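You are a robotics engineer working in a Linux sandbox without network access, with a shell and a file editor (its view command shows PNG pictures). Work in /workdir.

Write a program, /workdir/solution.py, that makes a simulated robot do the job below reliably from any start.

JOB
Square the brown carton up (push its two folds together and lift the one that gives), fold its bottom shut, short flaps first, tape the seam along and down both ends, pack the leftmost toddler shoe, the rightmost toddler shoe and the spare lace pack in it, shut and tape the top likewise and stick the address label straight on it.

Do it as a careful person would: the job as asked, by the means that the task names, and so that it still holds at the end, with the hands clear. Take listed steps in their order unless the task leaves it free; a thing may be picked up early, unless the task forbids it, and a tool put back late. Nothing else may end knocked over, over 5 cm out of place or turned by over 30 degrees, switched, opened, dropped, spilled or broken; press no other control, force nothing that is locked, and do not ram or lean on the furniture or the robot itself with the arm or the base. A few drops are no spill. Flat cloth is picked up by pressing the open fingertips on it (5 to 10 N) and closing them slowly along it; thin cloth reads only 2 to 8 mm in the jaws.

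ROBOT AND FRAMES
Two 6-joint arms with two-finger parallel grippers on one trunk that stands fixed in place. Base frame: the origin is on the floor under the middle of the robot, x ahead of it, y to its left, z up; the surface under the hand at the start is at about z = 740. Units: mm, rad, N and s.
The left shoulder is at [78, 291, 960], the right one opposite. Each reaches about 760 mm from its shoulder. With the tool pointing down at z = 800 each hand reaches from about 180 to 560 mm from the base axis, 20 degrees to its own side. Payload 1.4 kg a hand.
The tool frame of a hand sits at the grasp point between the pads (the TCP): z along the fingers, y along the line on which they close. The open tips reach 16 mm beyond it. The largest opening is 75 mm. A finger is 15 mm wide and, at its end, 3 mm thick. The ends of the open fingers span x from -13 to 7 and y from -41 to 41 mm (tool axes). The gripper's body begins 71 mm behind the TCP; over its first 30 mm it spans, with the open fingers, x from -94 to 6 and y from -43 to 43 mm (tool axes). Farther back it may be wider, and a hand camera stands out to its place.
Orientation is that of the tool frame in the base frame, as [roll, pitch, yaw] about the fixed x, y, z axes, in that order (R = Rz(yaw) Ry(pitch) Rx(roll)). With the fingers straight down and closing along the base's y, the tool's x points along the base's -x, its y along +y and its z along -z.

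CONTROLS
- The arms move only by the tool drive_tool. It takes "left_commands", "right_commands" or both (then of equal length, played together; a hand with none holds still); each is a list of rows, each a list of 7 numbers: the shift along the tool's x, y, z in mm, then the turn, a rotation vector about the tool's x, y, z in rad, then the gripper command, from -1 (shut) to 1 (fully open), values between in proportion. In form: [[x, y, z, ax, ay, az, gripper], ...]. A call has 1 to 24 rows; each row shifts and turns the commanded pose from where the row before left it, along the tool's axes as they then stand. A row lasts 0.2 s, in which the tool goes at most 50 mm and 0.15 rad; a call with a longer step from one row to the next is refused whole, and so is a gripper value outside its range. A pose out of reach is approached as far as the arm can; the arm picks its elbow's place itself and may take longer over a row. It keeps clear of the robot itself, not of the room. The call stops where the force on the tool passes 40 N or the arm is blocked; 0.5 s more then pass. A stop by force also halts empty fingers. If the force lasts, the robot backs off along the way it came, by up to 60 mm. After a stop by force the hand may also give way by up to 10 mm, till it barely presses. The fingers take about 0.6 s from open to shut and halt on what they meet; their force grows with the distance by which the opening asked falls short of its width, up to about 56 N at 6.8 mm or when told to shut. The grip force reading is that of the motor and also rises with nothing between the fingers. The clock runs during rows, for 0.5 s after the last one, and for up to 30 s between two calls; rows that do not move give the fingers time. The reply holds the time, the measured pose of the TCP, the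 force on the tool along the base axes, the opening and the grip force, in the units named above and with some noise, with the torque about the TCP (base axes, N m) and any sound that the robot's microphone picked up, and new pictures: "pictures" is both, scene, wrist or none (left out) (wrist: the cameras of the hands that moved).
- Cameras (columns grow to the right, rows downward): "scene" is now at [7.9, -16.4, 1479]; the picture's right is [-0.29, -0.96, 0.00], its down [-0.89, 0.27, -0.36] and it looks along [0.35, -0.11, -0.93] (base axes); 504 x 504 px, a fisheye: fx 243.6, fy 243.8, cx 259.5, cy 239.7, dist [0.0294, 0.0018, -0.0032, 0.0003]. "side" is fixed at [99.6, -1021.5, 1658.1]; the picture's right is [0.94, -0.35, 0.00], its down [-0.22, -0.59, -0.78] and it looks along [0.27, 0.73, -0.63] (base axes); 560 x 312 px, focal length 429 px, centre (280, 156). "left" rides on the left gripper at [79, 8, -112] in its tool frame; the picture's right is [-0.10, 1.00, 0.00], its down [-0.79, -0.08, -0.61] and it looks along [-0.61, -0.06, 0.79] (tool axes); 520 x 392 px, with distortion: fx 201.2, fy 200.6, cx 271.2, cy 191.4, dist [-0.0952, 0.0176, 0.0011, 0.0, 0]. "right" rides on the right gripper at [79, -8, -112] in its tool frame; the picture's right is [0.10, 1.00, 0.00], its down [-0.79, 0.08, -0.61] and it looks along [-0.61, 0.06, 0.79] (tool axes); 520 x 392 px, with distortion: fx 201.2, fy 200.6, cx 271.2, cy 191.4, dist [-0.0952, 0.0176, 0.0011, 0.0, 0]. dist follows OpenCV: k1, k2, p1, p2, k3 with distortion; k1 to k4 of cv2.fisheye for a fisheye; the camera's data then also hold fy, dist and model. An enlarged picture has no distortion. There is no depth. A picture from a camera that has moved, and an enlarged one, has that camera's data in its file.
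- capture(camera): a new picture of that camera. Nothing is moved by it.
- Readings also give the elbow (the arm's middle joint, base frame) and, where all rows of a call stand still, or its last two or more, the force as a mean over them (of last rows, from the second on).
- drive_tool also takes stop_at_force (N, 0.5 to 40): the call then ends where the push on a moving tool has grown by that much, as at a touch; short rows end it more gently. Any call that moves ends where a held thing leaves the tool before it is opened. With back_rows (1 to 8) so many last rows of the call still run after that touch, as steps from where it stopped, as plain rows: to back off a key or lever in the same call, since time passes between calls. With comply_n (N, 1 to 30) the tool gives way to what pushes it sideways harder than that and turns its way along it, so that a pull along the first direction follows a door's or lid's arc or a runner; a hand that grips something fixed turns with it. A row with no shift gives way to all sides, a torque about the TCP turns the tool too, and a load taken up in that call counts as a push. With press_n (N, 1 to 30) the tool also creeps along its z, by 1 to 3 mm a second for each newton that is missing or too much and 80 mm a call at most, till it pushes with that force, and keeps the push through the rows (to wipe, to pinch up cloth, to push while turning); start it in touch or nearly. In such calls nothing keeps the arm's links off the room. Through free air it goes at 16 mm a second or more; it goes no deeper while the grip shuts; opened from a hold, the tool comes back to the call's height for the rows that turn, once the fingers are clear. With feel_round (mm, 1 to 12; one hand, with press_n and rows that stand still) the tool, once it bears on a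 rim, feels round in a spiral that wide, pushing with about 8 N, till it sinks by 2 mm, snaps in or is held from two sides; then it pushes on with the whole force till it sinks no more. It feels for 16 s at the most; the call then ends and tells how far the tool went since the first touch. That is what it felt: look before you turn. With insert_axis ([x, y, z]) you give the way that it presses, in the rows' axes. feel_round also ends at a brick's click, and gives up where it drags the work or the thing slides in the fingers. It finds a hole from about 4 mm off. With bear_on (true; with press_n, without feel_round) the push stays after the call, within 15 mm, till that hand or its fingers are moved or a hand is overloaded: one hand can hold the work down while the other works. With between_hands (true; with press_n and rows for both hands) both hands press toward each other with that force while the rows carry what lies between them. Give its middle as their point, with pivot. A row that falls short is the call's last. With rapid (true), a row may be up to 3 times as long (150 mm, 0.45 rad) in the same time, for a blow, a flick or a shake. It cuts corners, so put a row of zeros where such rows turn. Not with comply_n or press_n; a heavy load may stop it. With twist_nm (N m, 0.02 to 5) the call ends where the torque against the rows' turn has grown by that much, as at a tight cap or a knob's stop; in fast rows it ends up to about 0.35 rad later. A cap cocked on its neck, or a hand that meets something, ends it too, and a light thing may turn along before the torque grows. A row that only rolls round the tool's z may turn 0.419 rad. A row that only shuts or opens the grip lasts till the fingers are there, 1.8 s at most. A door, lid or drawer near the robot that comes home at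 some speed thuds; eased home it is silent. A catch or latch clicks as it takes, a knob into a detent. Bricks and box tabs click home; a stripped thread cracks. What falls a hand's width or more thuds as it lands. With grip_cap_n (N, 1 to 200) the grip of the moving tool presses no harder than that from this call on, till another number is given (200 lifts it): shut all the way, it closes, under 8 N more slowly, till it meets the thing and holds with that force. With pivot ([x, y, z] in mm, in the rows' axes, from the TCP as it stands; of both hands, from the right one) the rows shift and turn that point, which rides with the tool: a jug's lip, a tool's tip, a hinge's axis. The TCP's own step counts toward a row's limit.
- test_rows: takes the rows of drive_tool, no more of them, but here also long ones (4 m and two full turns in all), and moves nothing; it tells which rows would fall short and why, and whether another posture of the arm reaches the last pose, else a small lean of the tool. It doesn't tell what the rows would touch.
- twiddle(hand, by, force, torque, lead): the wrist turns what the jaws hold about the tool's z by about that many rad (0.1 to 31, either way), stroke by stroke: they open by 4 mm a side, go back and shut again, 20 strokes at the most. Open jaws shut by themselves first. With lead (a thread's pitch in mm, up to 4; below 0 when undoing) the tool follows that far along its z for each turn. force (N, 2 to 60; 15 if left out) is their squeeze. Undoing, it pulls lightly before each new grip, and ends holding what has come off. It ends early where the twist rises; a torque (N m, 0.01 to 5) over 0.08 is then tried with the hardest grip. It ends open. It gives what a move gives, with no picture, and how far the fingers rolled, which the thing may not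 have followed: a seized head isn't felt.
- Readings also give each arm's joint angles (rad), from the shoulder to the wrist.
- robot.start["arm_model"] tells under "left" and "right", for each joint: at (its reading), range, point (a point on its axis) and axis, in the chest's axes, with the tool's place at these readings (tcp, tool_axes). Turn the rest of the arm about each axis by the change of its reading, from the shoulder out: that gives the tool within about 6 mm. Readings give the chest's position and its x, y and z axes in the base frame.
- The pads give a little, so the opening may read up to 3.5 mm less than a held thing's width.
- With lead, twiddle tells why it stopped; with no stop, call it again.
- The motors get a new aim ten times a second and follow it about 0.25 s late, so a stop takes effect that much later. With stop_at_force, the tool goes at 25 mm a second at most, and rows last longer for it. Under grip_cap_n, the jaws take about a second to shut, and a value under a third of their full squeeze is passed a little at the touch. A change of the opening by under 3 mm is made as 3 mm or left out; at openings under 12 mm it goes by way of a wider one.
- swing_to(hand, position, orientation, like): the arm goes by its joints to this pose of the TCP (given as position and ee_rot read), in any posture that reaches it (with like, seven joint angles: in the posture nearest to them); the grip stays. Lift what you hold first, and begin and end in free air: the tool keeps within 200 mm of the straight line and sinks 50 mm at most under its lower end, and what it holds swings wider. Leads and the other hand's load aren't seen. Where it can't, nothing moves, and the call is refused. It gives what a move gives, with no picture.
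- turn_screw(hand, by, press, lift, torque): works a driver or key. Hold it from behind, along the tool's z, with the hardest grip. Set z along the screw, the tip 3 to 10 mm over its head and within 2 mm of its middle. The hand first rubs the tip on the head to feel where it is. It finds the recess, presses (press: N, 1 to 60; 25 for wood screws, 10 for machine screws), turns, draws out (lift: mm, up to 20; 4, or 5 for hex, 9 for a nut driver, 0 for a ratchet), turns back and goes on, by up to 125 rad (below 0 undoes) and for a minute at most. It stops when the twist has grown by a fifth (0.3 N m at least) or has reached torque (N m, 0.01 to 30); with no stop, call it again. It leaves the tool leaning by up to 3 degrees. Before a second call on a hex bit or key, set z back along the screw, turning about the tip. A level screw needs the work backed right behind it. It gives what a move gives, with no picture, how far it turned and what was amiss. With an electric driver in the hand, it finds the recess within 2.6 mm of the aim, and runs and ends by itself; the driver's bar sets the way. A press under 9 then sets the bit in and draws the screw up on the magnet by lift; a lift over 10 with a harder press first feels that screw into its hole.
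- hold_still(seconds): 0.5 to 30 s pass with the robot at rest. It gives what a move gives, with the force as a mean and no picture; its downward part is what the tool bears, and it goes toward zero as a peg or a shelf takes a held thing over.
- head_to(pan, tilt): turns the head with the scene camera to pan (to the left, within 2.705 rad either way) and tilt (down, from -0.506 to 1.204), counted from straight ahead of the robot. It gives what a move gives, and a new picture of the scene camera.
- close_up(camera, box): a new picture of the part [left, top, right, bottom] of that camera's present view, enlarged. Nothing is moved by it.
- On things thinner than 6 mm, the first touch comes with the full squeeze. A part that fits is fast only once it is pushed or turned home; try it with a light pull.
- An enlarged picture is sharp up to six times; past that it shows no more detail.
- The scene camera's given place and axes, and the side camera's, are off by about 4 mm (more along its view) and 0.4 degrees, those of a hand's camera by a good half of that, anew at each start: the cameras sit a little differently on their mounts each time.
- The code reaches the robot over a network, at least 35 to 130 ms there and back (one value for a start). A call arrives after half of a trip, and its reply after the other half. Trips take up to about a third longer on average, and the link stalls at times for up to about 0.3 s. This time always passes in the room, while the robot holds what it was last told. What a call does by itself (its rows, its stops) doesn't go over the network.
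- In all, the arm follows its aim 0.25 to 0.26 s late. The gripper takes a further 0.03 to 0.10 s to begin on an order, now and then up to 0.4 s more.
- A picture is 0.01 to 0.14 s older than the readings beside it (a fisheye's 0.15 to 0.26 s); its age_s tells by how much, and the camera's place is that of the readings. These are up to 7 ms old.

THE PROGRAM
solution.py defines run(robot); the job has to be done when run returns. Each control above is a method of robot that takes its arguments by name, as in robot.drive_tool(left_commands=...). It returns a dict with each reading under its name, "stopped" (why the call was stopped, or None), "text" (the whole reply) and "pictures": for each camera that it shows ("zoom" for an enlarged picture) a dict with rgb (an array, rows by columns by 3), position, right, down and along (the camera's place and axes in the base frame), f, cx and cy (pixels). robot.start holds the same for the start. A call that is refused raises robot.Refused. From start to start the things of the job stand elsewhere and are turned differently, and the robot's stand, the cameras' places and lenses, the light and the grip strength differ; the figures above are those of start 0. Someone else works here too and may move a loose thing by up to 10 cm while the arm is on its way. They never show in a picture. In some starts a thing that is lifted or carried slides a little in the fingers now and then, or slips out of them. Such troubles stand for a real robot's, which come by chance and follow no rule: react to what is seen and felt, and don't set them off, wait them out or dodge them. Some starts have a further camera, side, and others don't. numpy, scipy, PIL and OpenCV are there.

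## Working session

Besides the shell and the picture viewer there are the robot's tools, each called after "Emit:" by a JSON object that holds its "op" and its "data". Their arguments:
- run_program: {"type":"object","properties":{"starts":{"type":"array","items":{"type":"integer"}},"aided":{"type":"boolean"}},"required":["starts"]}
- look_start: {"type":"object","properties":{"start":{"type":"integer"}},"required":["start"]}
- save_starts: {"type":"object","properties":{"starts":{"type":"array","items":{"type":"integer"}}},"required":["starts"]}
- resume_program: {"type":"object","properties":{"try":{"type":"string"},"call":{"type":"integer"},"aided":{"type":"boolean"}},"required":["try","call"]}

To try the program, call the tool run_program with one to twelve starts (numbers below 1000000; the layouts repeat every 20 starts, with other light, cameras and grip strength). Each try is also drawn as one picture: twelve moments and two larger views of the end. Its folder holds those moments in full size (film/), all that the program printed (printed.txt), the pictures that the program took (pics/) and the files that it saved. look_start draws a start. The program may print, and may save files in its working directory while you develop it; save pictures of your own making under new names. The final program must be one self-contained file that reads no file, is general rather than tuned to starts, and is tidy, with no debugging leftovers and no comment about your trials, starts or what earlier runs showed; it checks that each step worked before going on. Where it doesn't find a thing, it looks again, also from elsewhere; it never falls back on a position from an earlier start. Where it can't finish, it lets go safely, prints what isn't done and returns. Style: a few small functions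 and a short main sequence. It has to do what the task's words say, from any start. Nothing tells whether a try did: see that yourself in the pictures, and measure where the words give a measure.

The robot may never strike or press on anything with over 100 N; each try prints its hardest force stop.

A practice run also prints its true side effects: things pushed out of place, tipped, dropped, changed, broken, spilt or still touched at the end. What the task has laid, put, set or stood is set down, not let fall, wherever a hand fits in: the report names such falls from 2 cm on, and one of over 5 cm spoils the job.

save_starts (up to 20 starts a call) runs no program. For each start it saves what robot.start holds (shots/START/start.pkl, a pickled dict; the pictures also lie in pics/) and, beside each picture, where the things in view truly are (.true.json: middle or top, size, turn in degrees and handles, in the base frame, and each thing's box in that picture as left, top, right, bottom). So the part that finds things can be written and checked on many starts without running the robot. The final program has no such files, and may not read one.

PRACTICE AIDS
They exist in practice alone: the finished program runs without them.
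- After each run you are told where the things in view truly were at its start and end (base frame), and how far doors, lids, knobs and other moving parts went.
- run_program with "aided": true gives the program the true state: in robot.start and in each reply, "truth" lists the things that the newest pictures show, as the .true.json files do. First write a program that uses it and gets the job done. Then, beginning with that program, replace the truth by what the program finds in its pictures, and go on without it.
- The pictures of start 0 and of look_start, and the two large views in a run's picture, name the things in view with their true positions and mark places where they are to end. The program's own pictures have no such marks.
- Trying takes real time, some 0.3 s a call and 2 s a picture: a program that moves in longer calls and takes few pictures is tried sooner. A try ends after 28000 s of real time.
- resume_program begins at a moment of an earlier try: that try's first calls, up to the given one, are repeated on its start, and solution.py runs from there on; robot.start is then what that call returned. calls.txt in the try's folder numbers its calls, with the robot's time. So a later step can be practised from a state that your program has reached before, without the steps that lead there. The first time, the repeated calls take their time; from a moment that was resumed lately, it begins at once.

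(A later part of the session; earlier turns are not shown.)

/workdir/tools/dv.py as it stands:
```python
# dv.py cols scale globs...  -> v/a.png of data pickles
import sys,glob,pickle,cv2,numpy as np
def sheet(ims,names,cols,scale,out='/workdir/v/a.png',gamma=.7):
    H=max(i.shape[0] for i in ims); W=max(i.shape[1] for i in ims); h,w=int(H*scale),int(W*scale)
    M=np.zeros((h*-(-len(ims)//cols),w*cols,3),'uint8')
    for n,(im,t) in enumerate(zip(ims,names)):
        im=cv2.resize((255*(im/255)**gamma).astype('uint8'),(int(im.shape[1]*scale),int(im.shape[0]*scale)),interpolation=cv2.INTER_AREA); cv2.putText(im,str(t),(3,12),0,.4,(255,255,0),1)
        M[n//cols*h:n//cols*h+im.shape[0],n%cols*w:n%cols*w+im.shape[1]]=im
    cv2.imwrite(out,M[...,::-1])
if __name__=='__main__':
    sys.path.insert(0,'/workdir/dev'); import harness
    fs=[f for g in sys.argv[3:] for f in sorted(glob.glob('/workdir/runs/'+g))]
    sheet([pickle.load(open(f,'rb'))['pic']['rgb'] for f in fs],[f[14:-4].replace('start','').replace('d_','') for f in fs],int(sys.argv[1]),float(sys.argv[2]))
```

Emit:
{"op": "run_program", "data": {"starts": [421,423,424,427,428,429,430,431,432,433,435,438]}}

```text
start 421: the program ran to its end; ended at 1178 s after 614 calls; force stops 0; side effects: none; picture: runs/127_start421/film.png
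truly, at the start (base frame, mm): toddler shoe middle [593.0, 121.0, 771.0], turned -120.0 degrees; brown carton inside top [451.0, -115.0, 828.0], turned -148.0 degrees; toddler shoe middle [548.0, 36.0, 771.0], turned -142.0 degrees; spare lace pack middle [519.0, 246.0, 754.0], turned -28.0 degrees; address label middle [738.0, 28.0, 815.0], turned -142.0 degrees; brown carton back bottom flap middle [281.0, -163.0, 752.0], turned to 0.0 degrees (shut 90.0, open 0.0); brown carton right bottom flap middle [253.0, -185.0, 745.0], turned to -0.0 degrees (shut 90.0, open 0.0); brown carton back wall middle [331.0, -243.0, 752.0], turned to 178.0 degrees (shut 90.0, open 0.0); brown carton front bottom flap middle [425.0, -73.0, 742.0], turned to 0.0 degrees (shut 90.0, open 0.0); brown carton left bottom flap middle [457.0, -58.0, 749.0], turned to 0.0 degrees (shut 90.0, open 0.0); brown carton back top flap middle [381.0, -323.0, 752.0], turned to 0.0 degrees (shut 90.0, open 0.0); brown carton left wall middle [505.0, -134.0, 749.0], turned to 2.0 degrees (shut 90.0, open 0.0); brown carton front top flap middle [525.0, -233.0, 742.0], turned to 0.0 degrees (shut 90.0, open 0.0); brown carton left top flap middle [552.0, -211.0, 749.0], turned to 0.0 degrees (shut 90.0, open 0.0)
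truly, at the end (base frame, mm): brown carton middle [365.0, -245.0, 792.0], turned 132.0 degrees; toddler shoe middle [485.0, -194.0, 779.0], turned -141.0 degrees; brown carton inside top [429.0, -187.0, 748.0], turned 132.0 degrees; toddler shoe middle [434.0, -244.0, 779.0], turned -136.0 degrees; address label middle [400.0, -226.0, 846.0], turned -138.0 degrees; red tape gun middle [325.0, -560.0, 769.0], turned 38.0 degrees; shoe wipe middle [149.0, -724.0, 747.0], its own corners [[143.0, -716.0, 749.0], [143.0, -727.0, 744.0], [155.0, -735.0, 746.0], [156.0, -727.0, 741.0]], 49% lying open; brown carton front top flap middle [397.0, -216.0, 844.0], turned to 89.2 degrees (shut 90.0, open 0.0)
truly, parts that move: brown carton back bottom flap turns from 90 (shut) to 0 (open) degrees: 0 at the start, -31.3 to 90.3 on the way, 90 at the end; brown carton right bottom flap turns from 90 (shut) to 0 (open) degrees: -0 at the start, -1.5 to 159.3 on the way, 89.7 at the end; brown carton back wall turns from 90 (shut) to 0 (open) degrees: 178 at the start, 45 to 178 on the way, 90.8 at the end; brown carton front bottom flap turns from 90 (shut) to 0 (open) degrees: 0 at the start, -0.4 to 90.3 on the way, 90 at the end; brown carton left bottom flap turns from 90 (shut) to 0 (open) degrees: 0 at the start, 0 to 158.4 on the way, 89.7 at the end; brown carton back top flap turns from 90 (shut) to 0 (open) degrees: 0 at the start, -1.4 to 90.3 on the way, 90.2 at the end; brown carton left wall turns from 90 (shut) to 0 (open) degrees: 2 at the start, 2 to 135 on the way, 89.2 at the end; brown carton front top flap turns from 90 (shut) to 0 (open) degrees: 0 at the start, -0.7 to 89.4 on the way, 89.2 at the end
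The carton is packed, taped and labelled.

start 423: the program ran to its end; ended at 1105 s after 599 calls; force stops 0; side effects: none; picture: runs/127_start423/film.png
truly, at the start (base frame, mm): brown carton middle [405.0, -44.0, 742.0], turned -102.0 degrees; toddler shoe middle [570.0, 231.0, 771.0], turned -128.0 degrees; brown carton inside top [362.0, -34.0, 828.0], turned -102.0 degrees; toddler shoe middle [501.0, 129.0, 771.0], turned -113.0 degrees; spare lace pack middle [434.0, 261.0, 754.0], turned -31.0 degrees; address label middle [673.0, 30.0, 815.0], turned -102.0 degrees; brown carton front bottom flap middle [313.0, -24.0, 742.0], turned to 0.0 degrees (shut 90.0, open 0.0); brown carton left bottom flap middle [325.0, 10.0, 749.0], turned to 0.0 degrees (shut 90.0, open 0.0); brown carton back bottom flap middle [278.0, -190.0, 752.0], turned to 0.0 degrees (shut 90.0, open 0.0); brown carton left wall middle [413.0, -9.0, 749.0], turned to 2.0 degrees (shut 90.0, open 0.0); brown carton right bottom flap middle [274.0, -225.0, 745.0], turned to -0.0 degrees (shut 90.0, open 0.0); brown carton back wall middle [370.0, -210.0, 752.0], turned to 178.0 degrees (shut 90.0, open 0.0); brown carton right wall middle [362.0, -244.0, 745.0], turned to 2.0 degrees (shut 90.0, open 0.0); brown carton left top flap middle [500.0, -28.0, 749.0], turned to 0.0 degrees (shut 90.0, open 0.0); brown carton front top flap middle [497.0, -63.0, 742.0], turned to 0.0 degrees (shut 90.0, open 0.0); brown carton back top flap middle [461.0, -229.0, 752.0], turned to 0.0 degrees (shut 90.0, open 0.0)
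truly, at the end (base frame, mm): brown carton middle [316.0, -287.0, 792.0], turned 125.0 degrees; toddler shoe middle [445.0, -254.0, 779.0], turned -148.0 degrees; brown carton inside top [387.0, -237.0, 748.0], turned 125.0 degrees; toddler shoe middle [387.0, -295.0, 779.0], turned -142.0 degrees; spare lace pack middle [434.0, -301.0, 798.0], turned -56.0 degrees; address label middle [350.0, -259.0, 845.0], turned -144.0 degrees; red tape gun middle [245.0, -487.0, 769.0], turned 47.0 degrees; shoe wipe middle [165.0, -674.0, 747.0], its own corners [[159.0, -665.0, 749.0], [160.0, -677.0, 744.0], [172.0, -684.0, 746.0], [173.0, -676.0, 741.0]], 49% lying open; brown carton front top flap middle [352.0, -262.0, 843.0], turned to 90.1 degrees (shut 90.0, open 0.0); brown carton left top flap middle [432.0, -301.0, 839.0], turned to 89.9 degrees (shut 90.0, open 0.0); brown carton left wall middle [457.0, -336.0, 792.0], turned to 89.6 degrees (shut 90.0, open 0.0); brown carton right top flap middle [342.0, -172.0, 838.0], turned to 91.0 degrees (shut 90.0, open 0.0); brown carton front bottom flap middle [352.0, -262.0, 742.0], turned to 90.0 degrees (shut 90.0, open 0.0); brown carton back top flap middle [422.0, -211.0, 843.0], turned to 90.2 degrees (shut 90.0, open 0.0); yellow tub middle [263.0, -806.0, 767.0], turned -32.0 degrees; unlaced sneaker middle [68.0, -845.0, 800.0], turned 148.0 degrees
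truly, parts that move: brown carton front bottom flap turns from 90 (shut) to 0 (open) degrees: 0 at the start, -2.4 to 90.5 on the way, 90 at the end; brown carton left bottom flap turns from 90 (shut) to 0 (open) degrees: 0 at the start, 0 to 160 on the way, 89.7 at the end; brown carton back bottom flap turns from 90 (shut) to 0 (open) degrees: 0 at the start, -28.9 to 90.5 on the way, 90 at the end; brown carton left wall turns from 90 (shut) to 0 (open) degrees: 2 at the start, 2 to 135 on the way, 89.6 at the end; brown carton right bottom flap turns from 90 (shut) to 0 (open) degrees: -0 at the start, -0.8 to 160.3 on the way, 89.7 at the end; brown carton back wall turns from 90 (shut) to 0 (open) degrees: 178 at the start, 45 to 178 on the way, 90.4 at the end; brown carton right wall turns from 90 (shut) to 0 (open) degrees: 2 at the start, 2 to 135 on the way, 89.6 at the end; brown carton left top flap turns from 90 (shut) to 0 (open) degrees: 0 at the start, -10.1 to 94.3 on the way, 89.9 at the end
The carton is packed, taped and labelled.

start 424: the program ran to its end; ended at 1180 s after 633 calls; force stops 0; side effects: none; picture: runs/127_start424/film.png
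truly, at the start (base frame, mm): toddler shoe middle [625.0, 13.0, 771.0], turned -142.0 degrees; brown carton inside top [355.0, -106.0, 828.0], turned -145.0 degrees; toddler shoe middle [551.0, -38.0, 771.0], turned -148.0 degrees; spare lace pack middle [563.0, 138.0, 754.0], turned -80.0 degrees; address label middle [675.0, -147.0, 815.0], turned -145.0 degrees; brown carton back wall middle [241.0, -239.0, 752.0], turned to 178.0 degrees (shut 90.0, open 0.0); brown carton back top flap middle [294.0, -317.0, 752.0], turned to 0.0 degrees (shut 90.0, open 0.0); brown carton front top flap middle [434.0, -220.0, 742.0], turned to 0.0 degrees (shut 90.0, open 0.0); brown carton left wall middle [409.0, -123.0, 749.0], turned to 2.0 degrees (shut 90.0, open 0.0); brown carton back bottom flap middle [187.0, -162.0, 752.0], turned to 0.0 degrees (shut 90.0, open 0.0); brown carton left top flap middle [460.0, -197.0, 749.0], turned to 0.0 degrees (shut 90.0, open 0.0); brown carton left bottom flap middle [359.0, -49.0, 749.0], turned to 0.0 degrees (shut 90.0, open 0.0); brown carton front bottom flap middle [327.0, -66.0, 742.0], turned to 0.0 degrees (shut 90.0, open 0.0); red tape gun middle [107.0, -543.0, 769.0], turned 35.0 degrees; carton leaflet middle [553.0, -544.0, 873.0], turned -145.0 degrees; label feeder middle [689.0, -168.0, 777.0], turned -145.0 degrees
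truly, at the end (base frame, mm): brown carton middle [364.0, -242.0, 792.0], turned 131.0 degrees; toddler shoe middle [487.0, -189.0, 778.0], turned -146.0 degrees; brown carton inside top [429.0, -185.0, 748.0], turned 131.0 degrees; toddler shoe middle [426.0, -242.0, 778.0], turned -141.0 degrees; spare lace pack middle [482.0, -240.0, 783.0], turned -52.0 degrees; address label middle [401.0, -217.0, 845.0], turned -137.0 degrees; red tape gun middle [110.0, -545.0, 769.0], turned 34.0 degrees; brown carton front top flap middle [396.0, -214.0, 843.0], turned to 90.0 degrees (shut 90.0, open 0.0); shoe wipe middle [-105.0, -617.0, 747.0], its own corners [[-107.0, -607.0, 749.0], [-111.0, -618.0, 744.0], [-103.0, -629.0, 746.0], [-99.0, -622.0, 741.0]], 49% lying open; carton leaflet middle [553.0, -544.0, 873.0], turned -145.0 degrees
truly, parts that move: brown carton back wall turns from 90 (shut) to 0 (open) degrees: 178 at the start, 45 to 178 on the way, 90.6 at the end; brown carton back top flap turns from 90 (shut) to 0 (open) degrees: 0 at the start, -1.9 to 90.3 on the way, 90.2 at the end; brown carton front top flap turns from 90 (shut) to 0 (open) degrees: 0 at the start, -4.9 to 90.1 on the way, 90 at the end; brown carton left wall turns from 90 (shut) to 0 (open) degrees: 2 at the start, 2 to 135 on the way, 89.4 at the end; brown carton back bottom flap turns from 90 (shut) to 0 (open) degrees: 0 at the start, -29.9 to 90.3 on the way, 90 at the end; brown carton left top flap turns from 90 (shut) to 0 (open) degrees: 0 at the start, -12.1 to 104.5 on the way, 89.9 at the end; brown carton left bottom flap turns from 90 (shut) to 0 (open) degrees: 0 at the start, 0 to 160.3 on the way, 89.7 at the end; brown carton front bottom flap turns from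 90 (shut) to 0 (open) degrees: 0 at the start, 0 to 90 on the way, 90 at the end
The carton is packed, taped and labelled.

start 427: the program ran to its end; ended at 1270 s after 680 calls; force stops 0; side effects: none; picture: runs/127_start427/film.png
truly, at the start (base frame, mm): toddler shoe middle [590.0, 62.0, 771.0], turned -132.0 degrees; brown carton inside top [347.0, -106.0, 828.0], turned -135.0 degrees; toddler shoe middle [527.0, -2.0, 771.0], turned -138.0 degrees; spare lace pack middle [679.0, 78.0, 754.0], turned 140.0 degrees; address label middle [669.0, -86.0, 815.0], turned -135.0 degrees; brown carton front bottom flap middle [312.0, -72.0, 742.0], turned to 0.0 degrees (shut 90.0, open 0.0); brown carton left bottom flap middle [340.0, -49.0, 749.0], turned to 0.0 degrees (shut 90.0, open 0.0); brown carton left wall middle [404.0, -112.0, 749.0], turned to 2.0 degrees (shut 90.0, open 0.0); brown carton back wall middle [260.0, -259.0, 752.0], turned to 178.0 degrees (shut 90.0, open 0.0); brown carton back bottom flap middle [193.0, -193.0, 752.0], turned to 0.0 degrees (shut 90.0, open 0.0); brown carton front top flap middle [446.0, -203.0, 742.0], turned to 0.0 degrees (shut 90.0, open 0.0); brown carton left top flap middle [468.0, -176.0, 749.0], turned to 0.0 degrees (shut 90.0, open 0.0); brown carton back top flap middle [327.0, -324.0, 752.0], turned to 0.0 degrees (shut 90.0, open 0.0); label feeder middle [687.0, -104.0, 777.0], turned -135.0 degrees
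truly, at the end (base frame, mm): brown carton middle [366.0, -243.0, 792.0], turned 133.0 degrees; toddler shoe middle [490.0, -194.0, 779.0], turned -137.0 degrees; brown carton inside top [429.0, -184.0, 748.0], turned 133.0 degrees; toddler shoe middle [436.0, -243.0, 779.0], turned -139.0 degrees; spare lace pack middle [486.0, -237.0, 788.0], turned 134.0 degrees; address label middle [403.0, -218.0, 845.0], turned -137.0 degrees; red tape gun middle [197.0, -581.0, 769.0], turned 45.0 degrees; shoe wipe middle [-7.0, -695.0, 747.0], its own corners [[-11.0, -685.0, 749.0], [-13.0, -697.0, 744.0], [-3.0, -707.0, 746.0], [0.0, -699.0, 741.0]], 49% lying open; brown carton front top flap middle [398.0, -213.0, 843.0], turned to 89.8 degrees (shut 90.0, open 0.0)
truly, parts that move: brown carton front bottom flap turns from 90 (shut) to 0 (open) degrees: 0 at the start, 0 to 90.3 on the way, 90 at the end; brown carton left bottom flap turns from 90 (shut) to 0 (open) degrees: 0 at the start, 0 to 156 on the way, 89.7 at the end; brown carton left wall turns from 90 (shut) to 0 (open) degrees: 2 at the start, 2 to 135 on the way, 90.1 at the end; brown carton back wall turns from 90 (shut) to 0 (open) degrees: 178 at the start, 45 to 178 on the way, 89.9 at the end; brown carton back bottom flap turns from 90 (shut) to 0 (open) degrees: 0 at the start, -30.2 to 90.3 on the way, 90 at the end; brown carton front top flap turns from 90 (shut) to 0 (open) degrees: 0 at the start, -1.5 to 89.9 on the way, 89.8 at the end; brown carton left top flap turns from 90 (shut) to 0 (open) degrees: 0 at the start, -11.5 to 97.6 on the way, 89.9 at the end; brown carton back top flap turns from 90 (shut) to 0 (open) degrees: 0 at the start, -1.4 to 90.3 on the way, 90.2 at the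 end
Trouble: stopped in row 6 (left hand): the held thing left the tool; the commanded pose is now the measured one
Trouble: stopped in row 6 (left hand): the held thing left the tool; the commanded pose is now the measured one
The carton is packed, taped and labelled.

start 428: the program ran to its end; ended at 1225 s after 669 calls; force stops 0; side effects: none; picture: runs/127_start428/film.png
truly, at the start (base frame, mm): toddler shoe middle [606.0, -82.0, 771.0], turned -146.0 degrees; brown carton inside top [330.0, -186.0, 828.0], turned -149.0 degrees; toddler shoe middle [529.0, -128.0, 771.0], turned -152.0 degrees; spare lace pack middle [454.0, -3.0, 754.0], turned -85.0 degrees; address label middle [647.0, -244.0, 815.0], turned -149.0 degrees; brown carton back wall middle [208.0, -313.0, 752.0], turned to 178.0 degrees (shut 90.0, open 0.0); brown carton back top flap middle [257.0, -393.0, 752.0], turned to 0.0 degrees (shut 90.0, open 0.0); brown carton back bottom flap middle [160.0, -233.0, 752.0], turned to 0.0 degrees (shut 90.0, open 0.0); brown carton left wall middle [383.0, -206.0, 749.0], turned to 2.0 degrees (shut 90.0, open 0.0); brown carton front top flap middle [402.0, -304.0, 742.0], turned to 0.0 degrees (shut 90.0, open 0.0); brown carton front bottom flap middle [304.0, -144.0, 742.0], turned to 0.0 degrees (shut 90.0, open 0.0); brown carton left top flap middle [430.0, -283.0, 749.0], turned to 0.0 degrees (shut 90.0, open 0.0); brown carton left bottom flap middle [337.0, -129.0, 749.0], turned to 0.0 degrees (shut 90.0, open 0.0); red tape gun middle [59.0, -609.0, 769.0], turned 31.0 degrees
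truly, at the end (base frame, mm): brown carton middle [321.0, -293.0, 792.0], turned 125.0 degrees; toddler shoe middle [450.0, -260.0, 779.0], turned -147.0 degrees; brown carton inside top [392.0, -243.0, 748.0], turned 125.0 degrees; toddler shoe middle [391.0, -300.0, 779.0], turned -149.0 degrees; spare lace pack middle [440.0, -301.0, 789.0], turned -57.0 degrees; address label middle [361.0, -270.0, 845.0], turned -144.0 degrees; red tape gun middle [61.0, -612.0, 769.0], turned 30.0 degrees; brown carton front top flap middle [357.0, -268.0, 843.0], turned to 89.6 degrees (shut 90.0, open 0.0); brown carton left top flap middle [436.0, -307.0, 839.0], turned to 89.9 degrees (shut 90.0, open 0.0); carton leaflet middle [504.0, -634.0, 873.0], turned -149.0 degrees; brown carton left wall middle [462.0, -342.0, 792.0], turned to 89.3 degrees (shut 90.0, open 0.0); brown carton right top flap middle [347.0, -178.0, 837.0], turned to 92.3 degrees (shut 90.0, open 0.0); brown carton front bottom flap middle [356.0, -268.0, 742.0], turned to 90.0 degrees (shut 90.0, open 0.0); brown carton back top flap middle [427.0, -217.0, 843.0], turned to 90.2 degrees (shut 90.0, open 0.0); brown carton left bottom flap middle [436.0, -307.0, 745.0], turned to 89.7 degrees (shut 90.0, open 0.0)
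truly, parts that move: brown carton back wall turns from 90 (shut) to 0 (open) degrees: 178 at the start, 45 to 178 on the way, 90.7 at the end; brown carton back top flap turns from 90 (shut) to 0 (open) degrees: 0 at the start, -1.3 to 90.3 on the way, 90.2 at the end; brown carton back bottom flap turns from 90 (shut) to 0 (open) degrees: 0 at the start, -30.4 to 90.3 on the way, 90 at the end; brown carton left wall turns from 90 (shut) to 0 (open) degrees: 2 at the start, 2 to 135 on the way, 89.3 at the end; brown carton front top flap turns from 90 (shut) to 0 (open) degrees: 0 at the start, 0 to 89.8 on the way, 89.6 at the end; brown carton front bottom flap turns from 90 (shut) to 0 (open) degrees: 0 at the start, 0 to 90.2 on the way, 90 at the end; brown carton left top flap turns from 90 (shut) to 0 (open) degrees: 0 at the start, -12.8 to 94.3 on the way, 89.9 at the end; brown carton left bottom flap turns from 90 (shut) to 0 (open) degrees: 0 at the start, 0 to 158.6 on the way, 89.7 at the end
Trouble: the tape gun isn't where it was
The carton is packed, taped and labelled.

start 429: the program ran to its end; ended at 1264 s after 655 calls; force stops 0; side effects: none; picture: runs/127_start429/film.png
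truly, at the start (base frame, mm): brown carton middle [352.0, -83.0, 742.0], turned -142.0 degrees; toddler shoe middle [691.0, -25.0, 771.0], turned -150.0 degrees; brown carton inside top [324.0, -48.0, 828.0], turned -142.0 degrees; toddler shoe middle [583.0, -84.0, 771.0], turned -173.0 degrees; spare lace pack middle [580.0, 84.0, 754.0], turned -132.0 degrees; address label middle [711.0, -232.0, 815.0], turned -180.0 degrees; brown carton back wall middle [219.0, -188.0, 752.0], turned to 178.0 degrees (shut 90.0, open 0.0); brown carton back top flap middle [277.0, -262.0, 752.0], turned to 0.0 degrees (shut 90.0, open 0.0); brown carton left wall middle [379.0, -61.0, 749.0], turned to 2.0 degrees (shut 90.0, open 0.0); brown carton front top flap middle [410.0, -156.0, 742.0], turned to 0.0 degrees (shut 90.0, open 0.0); brown carton back bottom flap middle [160.0, -115.0, 752.0], turned to 0.0 degrees (shut 90.0, open 0.0); brown carton left top flap middle [435.0, -131.0, 749.0], turned to 0.0 degrees (shut 90.0, open 0.0); brown carton front bottom flap middle [293.0, -9.0, 742.0], turned to 0.0 degrees (shut 90.0, open 0.0); brown carton left bottom flap middle [323.0, 10.0, 749.0], turned to 0.0 degrees (shut 90.0, open 0.0); red tape gun middle [248.0, -510.0, 769.0], turned 21.0 degrees
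truly, at the end (base frame, mm): brown carton middle [336.0, -259.0, 792.0], turned 127.0 degrees; toddler shoe middle [457.0, -221.0, 778.0], turned -148.0 degrees; brown carton inside top [405.0, -207.0, 748.0], turned 127.0 degrees; toddler shoe middle [405.0, -261.0, 778.0], turned -150.0 degrees; spare lace pack middle [453.0, -265.0, 790.0], turned 122.0 degrees; address label middle [410.0, -241.0, 845.0], turned -145.0 degrees; red tape gun middle [272.0, -517.0, 769.0], turned 22.0 degrees; brown carton front top flap middle [371.0, -233.0, 843.0], turned to 90.2 degrees (shut 90.0, open 0.0); shoe wipe middle [-85.0, -610.0, 747.0], its own corners [[-87.0, -600.0, 749.0], [-91.0, -610.0, 744.0], [-84.0, -622.0, 746.0], [-79.0, -615.0, 741.0]], 49% lying open; brown carton left top flap middle [452.0, -269.0, 839.0], turned to 89.9 degrees (shut 90.0, open 0.0)
truly, parts that move: brown carton back wall turns from 90 (shut) to 0 (open) degrees: 178 at the start, 45 to 178 on the way, 90.8 at the end; brown carton back top flap turns from 90 (shut) to 0 (open) degrees: 0 at the start, -0.8 to 90.3 on the way, 90.2 at the end; brown carton left wall turns from 90 (shut) to 0 (open) degrees: 2 at the start, 2 to 135 on the way, 89.2 at the end; brown carton front top flap turns from 90 (shut) to 0 (open) degrees: 0 at the start, -0.8 to 90.3 on the way, 90.2 at the end; brown carton back bottom flap turns from 90 (shut) to 0 (open) degrees: 0 at the start, -28.9 to 90.3 on the way, 90 at the end; brown carton left top flap turns from 90 (shut) to 0 (open) degrees: 0 at the start, -12.4 to 96.2 on the way, 89.9 at the end; brown carton front bottom flap turns from 90 (shut) to 0 (open) degrees: 0 at the start, -2.2 to 90.5 on the way, 90 at the end; brown carton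 left bottom flap turns from 90 (shut) to 0 (open) degrees: 0 at the start, 0 to 172 on the way, 89.7 at the end
The carton is packed, taped and labelled.

start 430: the program ran to its end; ended at 1197 s after 625 calls; force stops 0; side effects: none; picture: runs/127_start430/film.png
truly, at the start (base frame, mm): brown carton middle [375.0, -5.0, 742.0], turned -102.0 degrees; toddler shoe middle [574.0, 270.0, 771.0], turned -112.0 degrees; brown carton inside top [331.0, 4.0, 828.0], turned -102.0 degrees; toddler shoe middle [498.0, 156.0, 771.0], turned -126.0 degrees; spare lace pack middle [444.0, 300.0, 754.0], turned -126.0 degrees; address label middle [642.0, 90.0, 815.0], turned -144.0 degrees; brown carton back bottom flap middle [247.0, -152.0, 752.0], turned to 0.0 degrees (shut 90.0, open 0.0); brown carton front bottom flap middle [283.0, 14.0, 742.0], turned to 0.0 degrees (shut 90.0, open 0.0); brown carton left bottom flap middle [294.0, 48.0, 749.0], turned to 0.0 degrees (shut 90.0, open 0.0); brown carton back wall middle [339.0, -172.0, 752.0], turned to 178.0 degrees (shut 90.0, open 0.0); brown carton left wall middle [382.0, 29.0, 749.0], turned to 2.0 degrees (shut 90.0, open 0.0); brown carton back top flap middle [430.0, -191.0, 752.0], turned to 0.0 degrees (shut 90.0, open 0.0); brown carton front top flap middle [466.0, -25.0, 742.0], turned to 0.0 degrees (shut 90.0, open 0.0); brown carton left top flap middle [470.0, 10.0, 749.0], turned to 0.0 degrees (shut 90.0, open 0.0); label feeder middle [657.0, 69.0, 777.0], turned -144.0 degrees; red tape gun middle [353.0, -397.0, 769.0], turned 38.0 degrees
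truly, at the end (base frame, mm): brown carton middle [407.0, -206.0, 792.0], turned 139.0 degrees; toddler shoe middle [520.0, -144.0, 779.0], turned -129.0 degrees; brown carton inside top [464.0, -140.0, 748.0], turned 139.0 degrees; toddler shoe middle [476.0, -197.0, 779.0], turned -134.0 degrees; spare lace pack middle [524.0, -186.0, 789.0], turned 140.0 degrees; address label middle [431.0, -172.0, 845.0], turned -132.0 degrees; shoe wipe middle [118.0, -632.0, 747.0], its own corners [[112.0, -623.0, 749.0], [113.0, -635.0, 744.0], [125.0, -642.0, 746.0], [126.0, -634.0, 741.0]], 49% lying open; red tape gun middle [351.0, -396.0, 769.0], turned 37.0 degrees; yellow tub middle [213.0, -766.0, 767.0], turned -33.0 degrees; unlaced sneaker middle [18.0, -801.0, 800.0], turned 147.0 degrees
truly, parts that move: brown carton back bottom flap turns from 90 (shut) to 0 (open) degrees: 0 at the start, -29.8 to 90.4 on the way, 90 at the end; brown carton front bottom flap turns from 90 (shut) to 0 (open) degrees: 0 at the start, 0 to 90.5 on the way, 90 at the end; brown carton left bottom flap turns from 90 (shut) to 0 (open) degrees: 0 at the start, 0 to 163.7 on the way, 89.7 at the end; brown carton back wall turns from 90 (shut) to 0 (open) degrees: 178 at the start, 45 to 178 on the way, 90.9 at the end; brown carton left wall turns from 90 (shut) to 0 (open) degrees: 2 at the start, 2 to 135 on the way, 89.1 at the end; brown carton back top flap turns from 90 (shut) to 0 (open) degrees: 0 at the start, -2.3 to 90.3 on the way, 90.2 at the end; brown carton front top flap turns from 90 (shut) to 0 (open) degrees: 0 at the start, -0.1 to 90.3 on the way, 90.1 at the end; brown carton left top flap turns from 90 (shut) to 0 (open) degrees: 0 at the start, -10.5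 to 95.4 on the way, 89.9 at the end
The carton is packed, taped and labelled.

start 431: the program ran to its end; ended at 1204 s after 651 calls; force stops 0; side effects: none; picture: runs/127_start431/film.png
truly, at the start (base frame, mm): toddler shoe middle [616.0, -38.0, 771.0], turned -144.0 degrees; brown carton inside top [343.0, -150.0, 828.0], turned -147.0 degrees; toddler shoe middle [541.0, -87.0, 771.0], turned -150.0 degrees; spare lace pack middle [526.0, 75.0, 754.0], turned -131.0 degrees; address label middle [661.0, -199.0, 815.0], turned -147.0 degrees; brown carton back wall middle [225.0, -280.0, 752.0], turned to 178.0 degrees (shut 90.0, open 0.0); brown carton back top flap middle [276.0, -359.0, 752.0], turned to 0.0 degrees (shut 90.0, open 0.0); brown carton back bottom flap middle [174.0, -201.0, 752.0], turned to 0.0 degrees (shut 90.0, open 0.0); brown carton front top flap middle [419.0, -266.0, 742.0], turned to 0.0 degrees (shut 90.0, open 0.0); brown carton left wall middle [397.0, -168.0, 749.0], turned to 2.0 degrees (shut 90.0, open 0.0); brown carton left top flap middle [446.0, -244.0, 749.0], turned to 0.0 degrees (shut 90.0, open 0.0); brown carton front bottom flap middle [316.0, -109.0, 742.0], turned to 0.0 degrees (shut 90.0, open 0.0); brown carton left bottom flap middle [348.0, -93.0, 749.0], turned to 0.0 degrees (shut 90.0, open 0.0); red tape gun middle [84.0, -580.0, 769.0], turned 33.0 degrees; carton leaflet middle [530.0, -593.0, 873.0], turned -147.0 degrees; label feeder middle [676.0, -221.0, 777.0], turned -147.0 degrees
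truly, at the end (base frame, mm): brown carton middle [342.0, -271.0, 792.0], turned 129.0 degrees; toddler shoe middle [471.0, -226.0, 779.0], turned -140.0 degrees; brown carton inside top [410.0, -217.0, 748.0], turned 129.0 degrees; toddler shoe middle [409.0, -276.0, 779.0], turned -144.0 degrees; spare lace pack middle [463.0, -272.0, 784.0], turned 130.0 degrees; address label middle [382.0, -251.0, 845.0], turned -140.0 degrees; red tape gun middle [92.0, -575.0, 769.0], turned 31.0 degrees; brown carton front top flap middle [376.0, -244.0, 843.0], turned to 90.1 degrees (shut 90.0, open 0.0); brown carton left top flap middle [459.0, -278.0, 839.0], turned to 89.9 degrees (shut 90.0, open 0.0); carton leaflet middle [530.0, -593.0, 873.0], turned -147.0 degrees; brown carton right top flap middle [361.0, -155.0, 839.0], turned to 89.9 degrees (shut 90.0, open 0.0); brown carton left wall middle [486.0, -311.0, 792.0], turned to 89.5 degrees (shut 90.0, open 0.0)
truly, parts that move: brown carton back wall turns from 90 (shut) to 0 (open) degrees: 178 at the start, 45 to 178 on the way, 90.5 at the end; brown carton back top flap turns from 90 (shut) to 0 (open) degrees: 0 at the start, -0.6 to 90.3 on the way, 90.2 at the end; brown carton back bottom flap turns from 90 (shut) to 0 (open) degrees: 0 at the start, -30.2 to 90.3 on the way, 90 at the end; brown carton front top flap turns from 90 (shut) to 0 (open) degrees: 0 at the start, -3 to 90.3 on the way, 90.1 at the end; brown carton left wall turns from 90 (shut) to 0 (open) degrees: 2 at the start, 2 to 135 on the way, 89.5 at the end; brown carton left top flap turns from 90 (shut) to 0 (open) degrees: 0 at the start, -12.8 to 102.3 on the way, 89.9 at the end; brown carton front bottom flap turns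 from 90 (shut) to 0 (open) degrees: 0 at the start, -0.5 to 90.1 on the way, 90 at the end; brown carton left bottom flap turns from 90 (shut) to 0 (open) degrees: 0 at the start, 0 to 158 on the way, 89.7 at the end
The carton is packed, taped and labelled.

start 432: the program ran to its end; ended at 1297 s after 685 calls; force stops 0; side effects: none; picture: runs/127_start432/film.png
truly, at the start (base frame, mm): toddler shoe middle [754.0, 61.0, 771.0], turned -154.0 degrees; brown carton inside top [477.0, -117.0, 828.0], turned -149.0 degrees; toddler shoe middle [647.0, -16.0, 771.0], turned -147.0 degrees; spare lace pack middle [623.0, 146.0, 754.0], turned -81.0 degrees; address label middle [765.0, -127.0, 815.0], turned -135.0 degrees; brown carton back bottom flap middle [306.0, -163.0, 752.0], turned to 0.0 degrees (shut 90.0, open 0.0); brown carton right bottom flap middle [278.0, -184.0, 745.0], turned to -0.0 degrees (shut 90.0, open 0.0); brown carton back wall middle [354.0, -243.0, 752.0], turned to 178.0 degrees (shut 90.0, open 0.0); brown carton front bottom flap middle [451.0, -75.0, 742.0], turned to 0.0 degrees (shut 90.0, open 0.0); brown carton left bottom flap middle [483.0, -60.0, 749.0], turned to 0.0 degrees (shut 90.0, open 0.0); brown carton back top flap middle [403.0, -324.0, 752.0], turned to 0.0 degrees (shut 90.0, open 0.0); brown carton left wall middle [530.0, -137.0, 749.0], turned to 2.0 degrees (shut 90.0, open 0.0); brown carton front top flap middle [548.0, -236.0, 742.0], turned to 0.0 degrees (shut 90.0, open 0.0); red tape gun middle [231.0, -458.0, 769.0], turned 11.0 degrees; brown carton left top flap middle [576.0, -214.0, 749.0], turned to 0.0 degrees (shut 90.0, open 0.0)
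truly, at the end (base frame, mm): brown carton middle [366.0, -237.0, 792.0], turned 133.0 degrees; toddler shoe middle [484.0, -188.0, 779.0], turned -142.0 degrees; brown carton inside top [429.0, -177.0, 748.0], turned 133.0 degrees; toddler shoe middle [435.0, -234.0, 779.0], turned -140.0 degrees; spare lace pack middle [483.0, -230.0, 792.0], turned -48.0 degrees; address label middle [441.0, -207.0, 845.0], turned -139.0 degrees; red tape gun middle [230.0, -461.0, 769.0], turned 13.0 degrees; shoe wipe middle [-50.0, -538.0, 747.0], its own corners [[-51.0, -528.0, 749.0], [-56.0, -539.0, 744.0], [-48.0, -550.0, 746.0], [-44.0, -543.0, 741.0]], 49% lying open; yellow tub middle [-21.0, -700.0, 767.0], turned -58.0 degrees; brown carton front top flap middle [397.0, -207.0, 843.0], turned to 90.0 degrees (shut 90.0, open 0.0)
truly, parts that move: brown carton back bottom flap turns from 90 (shut) to 0 (open) degrees: 0 at the start, -25.9 to 90.3 on the way, 90 at the end; brown carton right bottom flap turns from 90 (shut) to 0 (open) degrees: -0 at the start, -2.1 to 161.8 on the way, 89.7 at the end; brown carton back wall turns from 90 (shut) to 0 (open) degrees: 178 at the start, 45 to 178 on the way, 90.8 at the end; brown carton front bottom flap turns from 90 (shut) to 0 (open) degrees: 0 at the start, -0.5 to 90.4 on the way, 90 at the end; brown carton left bottom flap turns from 90 (shut) to 0 (open) degrees: 0 at the start, 0 to 161.6 on the way, 89.7 at the end; brown carton back top flap turns from 90 (shut) to 0 (open) degrees: 0 at the start, -1.8 to 90.3 on the way, 90.2 at the end; brown carton left wall turns from 90 (shut) to 0 (open) degrees: 2 at the start, 2 to 135 on the way, 89.2 at the end; brown carton front top flap turns from 90 (shut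) to 0 (open) degrees: 0 at the start, -0.5 to 90.2 on the way, 90 at the end
Trouble: an arm fell short
Trouble: the lace pack isn't where it was
The carton is packed, taped and labelled.

start 433: the program ran to its end; ended at 904 s after 472 calls; force stops 0; side effects: none; picture: runs/127_start433/film.png
truly, at the start (base frame, mm): brown carton middle [396.0, 23.0, 742.0], turned -75.0 degrees; toddler shoe middle [363.0, 347.0, 771.0], turned -113.0 degrees; brown carton inside top [353.0, 11.0, 828.0], turned -75.0 degrees; toddler shoe middle [344.0, 223.0, 771.0], turned -93.0 degrees; spare lace pack middle [221.0, 252.0, 754.0], turned 59.0 degrees; address label middle [562.0, 134.0, 815.0], turned -97.0 degrees; brown carton left bottom flap middle [300.0, 33.0, 749.0], turned to 0.0 degrees (shut 90.0, open 0.0); brown carton front bottom flap middle [305.0, -2.0, 742.0], turned to 0.0 degrees (shut 90.0, open 0.0); brown carton left wall middle [387.0, 57.0, 749.0], turned to 2.0 degrees (shut 90.0, open 0.0); brown carton back bottom flap middle [349.0, -166.0, 752.0], turned to 0.0 degrees (shut 90.0, open 0.0); brown carton back wall middle [440.0, -142.0, 752.0], turned to 178.0 degrees (shut 90.0, open 0.0); brown carton right bottom flap middle [362.0, -199.0, 745.0], turned to -0.0 degrees (shut 90.0, open 0.0); brown carton left top flap middle [474.0, 80.0, 749.0], turned to 0.0 degrees (shut 90.0, open 0.0); brown carton front top flap middle [487.0, 47.0, 742.0], turned to 0.0 degrees (shut 90.0, open 0.0); brown carton right wall middle [449.0, -176.0, 745.0], turned to 2.0 degrees (shut 90.0, open 0.0); brown carton back top flap middle [530.0, -118.0, 752.0], turned to 0.0 degrees (shut 90.0, open 0.0)
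truly, at the end (base frame, mm): brown carton middle [364.0, -140.0, 792.0], turned 137.0 degrees; toddler shoe middle [479.0, -83.0, 779.0], turned -132.0 degrees; brown carton inside top [423.0, -77.0, 748.0], turned 137.0 degrees; toddler shoe middle [435.0, -134.0, 779.0], turned -131.0 degrees; spare lace pack middle [221.0, 252.0, 754.0], turned 59.0 degrees; address label middle [562.0, 134.0, 815.0], turned -97.0 degrees; brown carton right top flap middle [332.0, 7.0, 882.0], turned to 0.0 degrees (shut 90.0, open 0.0); brown carton right wall middle [333.0, 7.0, 792.0], turned to 88.9 degrees (shut 90.0, open 0.0); shoe wipe middle [378.0, -657.0, 747.0], its own corners [[369.0, -652.0, 749.0], [375.0, -662.0, 744.0], [388.0, -664.0, 746.0], [385.0, -656.0, 741.0]], 49% lying open; brown carton back top flap middle [480.0, -11.0, 886.0], turned to -0.5 degrees (shut 90.0, open 0.0)
truly, parts that move: brown carton left bottom flap turns from 90 (shut) to 0 (open) degrees: 0 at the start, 0 to 163.3 on the way, 89.9 at the end; brown carton front bottom flap turns from 90 (shut) to 0 (open) degrees: 0 at the start, -2.5 to 90.3 on the way, 90.1 at the end; brown carton left wall turns from 90 (shut) to 0 (open) degrees: 2 at the start, 2 to 135 on the way, 88.9 at the end; brown carton back bottom flap turns from 90 (shut) to 0 (open) degrees: 0 at the start, -26.9 to 90.3 on the way, 90.2 at the end; brown carton back wall turns from 90 (shut) to 0 (open) degrees: 178 at the start, 45 to 178 on the way, 91.1 at the end; brown carton right bottom flap turns from 90 (shut) to 0 (open) degrees: -0 at the start, -3.6 to 160.8 on the way, 89.9 at the end; brown carton left top flap turns from 90 (shut) to 0 (open) degrees: 0 at the start, -11.3 to 1.3 on the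 way, 1.3 at the end; brown carton front top flap turns from 90 (shut) to 0 (open) degrees: 0 at the start, -0.7 to 1.5 on the way, -0.7 at the end
Trouble: an arm fell short
Trouble: an arm fell short
Trouble: an arm fell short
Trouble: an arm fell short
Trouble: an arm fell short
Trouble: an arm fell short
Not done: pack the lace pack; fold the left top flap; fold the right top flap; fold the back top flap; fold the front top flap; tape the top; stick the label on; press the label down

start 435: the program ran to its end; ended at 1142 s after 621 calls; force stops 0; side effects: none; picture: runs/127_start435/film.png
truly, at the start (base frame, mm): brown carton middle [366.0, -46.0, 742.0], turned -110.0 degrees; toddler shoe middle [592.0, 221.0, 771.0], turned -146.0 degrees; brown carton inside top [324.0, -31.0, 828.0], turned -110.0 degrees; toddler shoe middle [578.0, 85.0, 771.0], turned -137.0 degrees; spare lace pack middle [460.0, 154.0, 754.0], turned -67.0 degrees; address label middle [691.0, -73.0, 815.0], turned -101.0 degrees; brown carton back wall middle [308.0, -206.0, 752.0], turned to 178.0 degrees (shut 90.0, open 0.0); brown carton left wall middle [378.0, -13.0, 749.0], turned to 2.0 degrees (shut 90.0, open 0.0); brown carton front bottom flap middle [278.0, -14.0, 742.0], turned to 0.0 degrees (shut 90.0, open 0.0); brown carton back bottom flap middle [220.0, -174.0, 752.0], turned to 0.0 degrees (shut 90.0, open 0.0); brown carton left bottom flap middle [294.0, 18.0, 749.0], turned to 0.0 degrees (shut 90.0, open 0.0); brown carton front top flap middle [454.0, -78.0, 742.0], turned to 0.0 degrees (shut 90.0, open 0.0); brown carton back top flap middle [396.0, -238.0, 752.0], turned to 0.0 degrees (shut 90.0, open 0.0); brown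 carton left top flap middle [463.0, -44.0, 749.0], turned to 0.0 degrees (shut 90.0, open 0.0); red tape gun middle [303.0, -511.0, 769.0], turned 50.0 degrees
truly, at the end (base frame, mm): brown carton middle [368.0, -240.0, 792.0], turned 132.0 degrees; toddler shoe middle [489.0, -190.0, 779.0], turned -137.0 degrees; brown carton inside top [432.0, -181.0, 748.0], turned 132.0 degrees; toddler shoe middle [440.0, -238.0, 779.0], turned -139.0 degrees; spare lace pack middle [488.0, -232.0, 790.0], turned -46.0 degrees; address label middle [405.0, -213.0, 845.0], turned -138.0 degrees; red tape gun middle [312.0, -502.0, 769.0], turned 51.0 degrees; shoe wipe middle [43.0, -612.0, 747.0], its own corners [[39.0, -602.0, 749.0], [37.0, -614.0, 744.0], [47.0, -623.0, 746.0], [50.0, -615.0, 741.0]], 49% lying open; yellow tub middle [109.0, -762.0, 767.0], turned -44.0 degrees; brown carton front top flap middle [400.0, -211.0, 843.0], turned to 89.8 degrees (shut 90.0, open 0.0); unlaced sneaker middle [-90.0, -757.0, 800.0], turned 136.0 degrees
truly, parts that move: brown carton back wall turns from 90 (shut) to 0 (open) degrees: 178 at the start, 45 to 178 on the way, 90.8 at the end; brown carton left wall turns from 90 (shut) to 0 (open) degrees: 2 at the start, 2 to 135 on the way, 89.2 at the end; brown carton front bottom flap turns from 90 (shut) to 0 (open) degrees: 0 at the start, -3.2 to 90.2 on the way, 90 at the end; brown carton back bottom flap turns from 90 (shut) to 0 (open) degrees: 0 at the start, -29.5 to 90.3 on the way, 90 at the end; brown carton left bottom flap turns from 90 (shut) to 0 (open) degrees: 0 at the start, 0 to 162.5 on the way, 89.7 at the end; brown carton front top flap turns from 90 (shut) to 0 (open) degrees: 0 at the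 start, -0.2 to 90 on the way, 89.8 at the end; brown carton back top flap turns from 90 (shut) to 0 (open) degrees: 0 at the start, -1.1 to 90.3 on the way, 90.2 at the end; brown carton left top flap turns from 90 (shut) to 0 (open) degrees: 0 at the start, -11.3 to 99.3 on the way, 89.9 at the end
The carton is packed, taped and labelled.

start 438: the program ran to its end; ended at 1104 s after 609 calls; force stops 0; side effects: none; picture: runs/127_start438/film.png
truly, at the start (base frame, mm): brown carton middle [369.0, 12.0, 742.0], turned -80.0 degrees; toddler shoe middle [492.0, 310.0, 771.0], turned -106.0 degrees; brown carton inside top [325.0, 4.0, 828.0], turned -80.0 degrees; toddler shoe middle [450.0, 218.0, 771.0], turned -104.0 degrees; spare lace pack middle [360.0, 388.0, 754.0], turned -94.0 degrees; address label middle [642.0, 225.0, 815.0], turned -120.0 degrees; brown carton left bottom flap middle [274.0, 31.0, 749.0], turned to 0.0 degrees (shut 90.0, open 0.0); brown carton front bottom flap middle [276.0, -4.0, 742.0], turned to 0.0 degrees (shut 90.0, open 0.0); brown carton left wall middle [363.0, 46.0, 749.0], turned to 2.0 degrees (shut 90.0, open 0.0); brown carton back bottom flap middle [305.0, -172.0, 752.0], turned to 0.0 degrees (shut 90.0, open 0.0); brown carton back wall middle [397.0, -156.0, 752.0], turned to 178.0 degrees (shut 90.0, open 0.0); brown carton left top flap middle [452.0, 61.0, 749.0], turned to 0.0 degrees (shut 90.0, open 0.0); brown carton front top flap middle [461.0, 27.0, 742.0], turned to 0.0 degrees (shut 90.0, open 0.0); brown carton back top flap middle [490.0, -140.0, 752.0], turned to 0.0 degrees (shut 90.0, open 0.0); label feeder middle [665.0, 212.0, 777.0], turned -120.0 degrees
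truly, at the end (base frame, mm): brown carton middle [376.0, -147.0, 792.0], turned 137.0 degrees; toddler shoe middle [492.0, -90.0, 779.0], turned -130.0 degrees; brown carton inside top [435.0, -84.0, 748.0], turned 137.0 degrees; toddler shoe middle [446.0, -142.0, 779.0], turned -130.0 degrees; spare lace pack middle [495.0, -132.0, 790.0], turned 143.0 degrees; address label middle [403.0, -107.0, 845.0], turned -133.0 degrees; brown carton right wall middle [345.0, 0.0, 792.0], turned to 89.4 degrees (shut 90.0, open 0.0); brown carton right top flap middle [376.0, -29.0, 837.0], turned to 93.0 degrees (shut 90.0, open 0.0); shoe wipe middle [442.0, -634.0, 747.0], its own corners [[433.0, -629.0, 749.0], [439.0, -639.0, 744.0], [453.0, -641.0, 746.0], [450.0, -633.0, 741.0]], 49% lying open
truly, parts that move: brown carton left bottom flap turns from 90 (shut) to 0 (open) degrees: 0 at the start, 0 to 163.4 on the way, 89.7 at the end; brown carton front bottom flap turns from 90 (shut) to 0 (open) degrees: 0 at the start, 0 to 90.4 on the way, 90 at the end; brown carton left wall turns from 90 (shut) to 0 (open) degrees: 2 at the start, 2 to 135 on the way, 89.4 at the end; brown carton back bottom flap turns from 90 (shut) to 0 (open) degrees: 0 at the start, -29.2 to 90.4 on the way, 90 at the end; brown carton back wall turns from 90 (shut) to 0 (open) degrees: 178 at the start, 45 to 178 on the way, 90.6 at the end; brown carton left top flap turns from 90 (shut) to 0 (open) degrees: 0 at the start, -11.4 to 98.3 on the way, 89.9 at the end; brown carton front top flap turns from 90 (shut) to 0 (open) degrees: 0 at the start, -0.8 to 90.3 on the way, 90.1 at the end; brown carton back top flap turns from 90 (shut) to 0 (open) degrees: 0 at the start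, -0.7 to 90.3 on the way, 90.2 at the end
The carton is packed, taped and labelled.
```

```bash
cd /workdir; cmp solution.py dev/built_127.py && echo same; ls -d runs/127_*; for d in runs/127_*; do ls $d/pics/*_zoom.png | tail -1; done; cat tools/pn.py | head -40
```

```text
same
runs/127_start421
runs/127_start423
runs/127_start424
runs/127_start427
runs/127_start428
runs/127_start429
runs/127_start430
runs/127_start431
runs/127_start432
runs/127_start433
runs/127_start435
runs/127_start438
runs/127_start421/pics/671_zoom.png
runs/127_start423/pics/656_zoom.png
runs/127_start424/pics/691_zoom.png
runs/127_start427/pics/740_zoom.png
runs/127_start428/pics/728_zoom.png
runs/127_start429/pics/714_zoom.png
runs/127_start430/pics/683_zoom.png
runs/127_start431/pics/709_zoom.png
runs/127_start432/pics/745_zoom.png
runs/127_start433/pics/508_zoom.png
runs/127_start435/pics/679_zoom.png
runs/127_start438/pics/666_zoom.png
# pn.py cols scale globs... -> v/a.png of png files under runs/
import sys,glob,cv2
from dv import sheet
fs=[f for g in sys.argv[3:] for f in sorted(glob.glob('/workdir/runs/'+g))]
sheet([cv2.imread(f)[...,::-1] for f in fs],[f[14:-4].replace('start','').replace('pics/','') for f in fs],int(sys.argv[1]),float(sys.argv[2]))
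```

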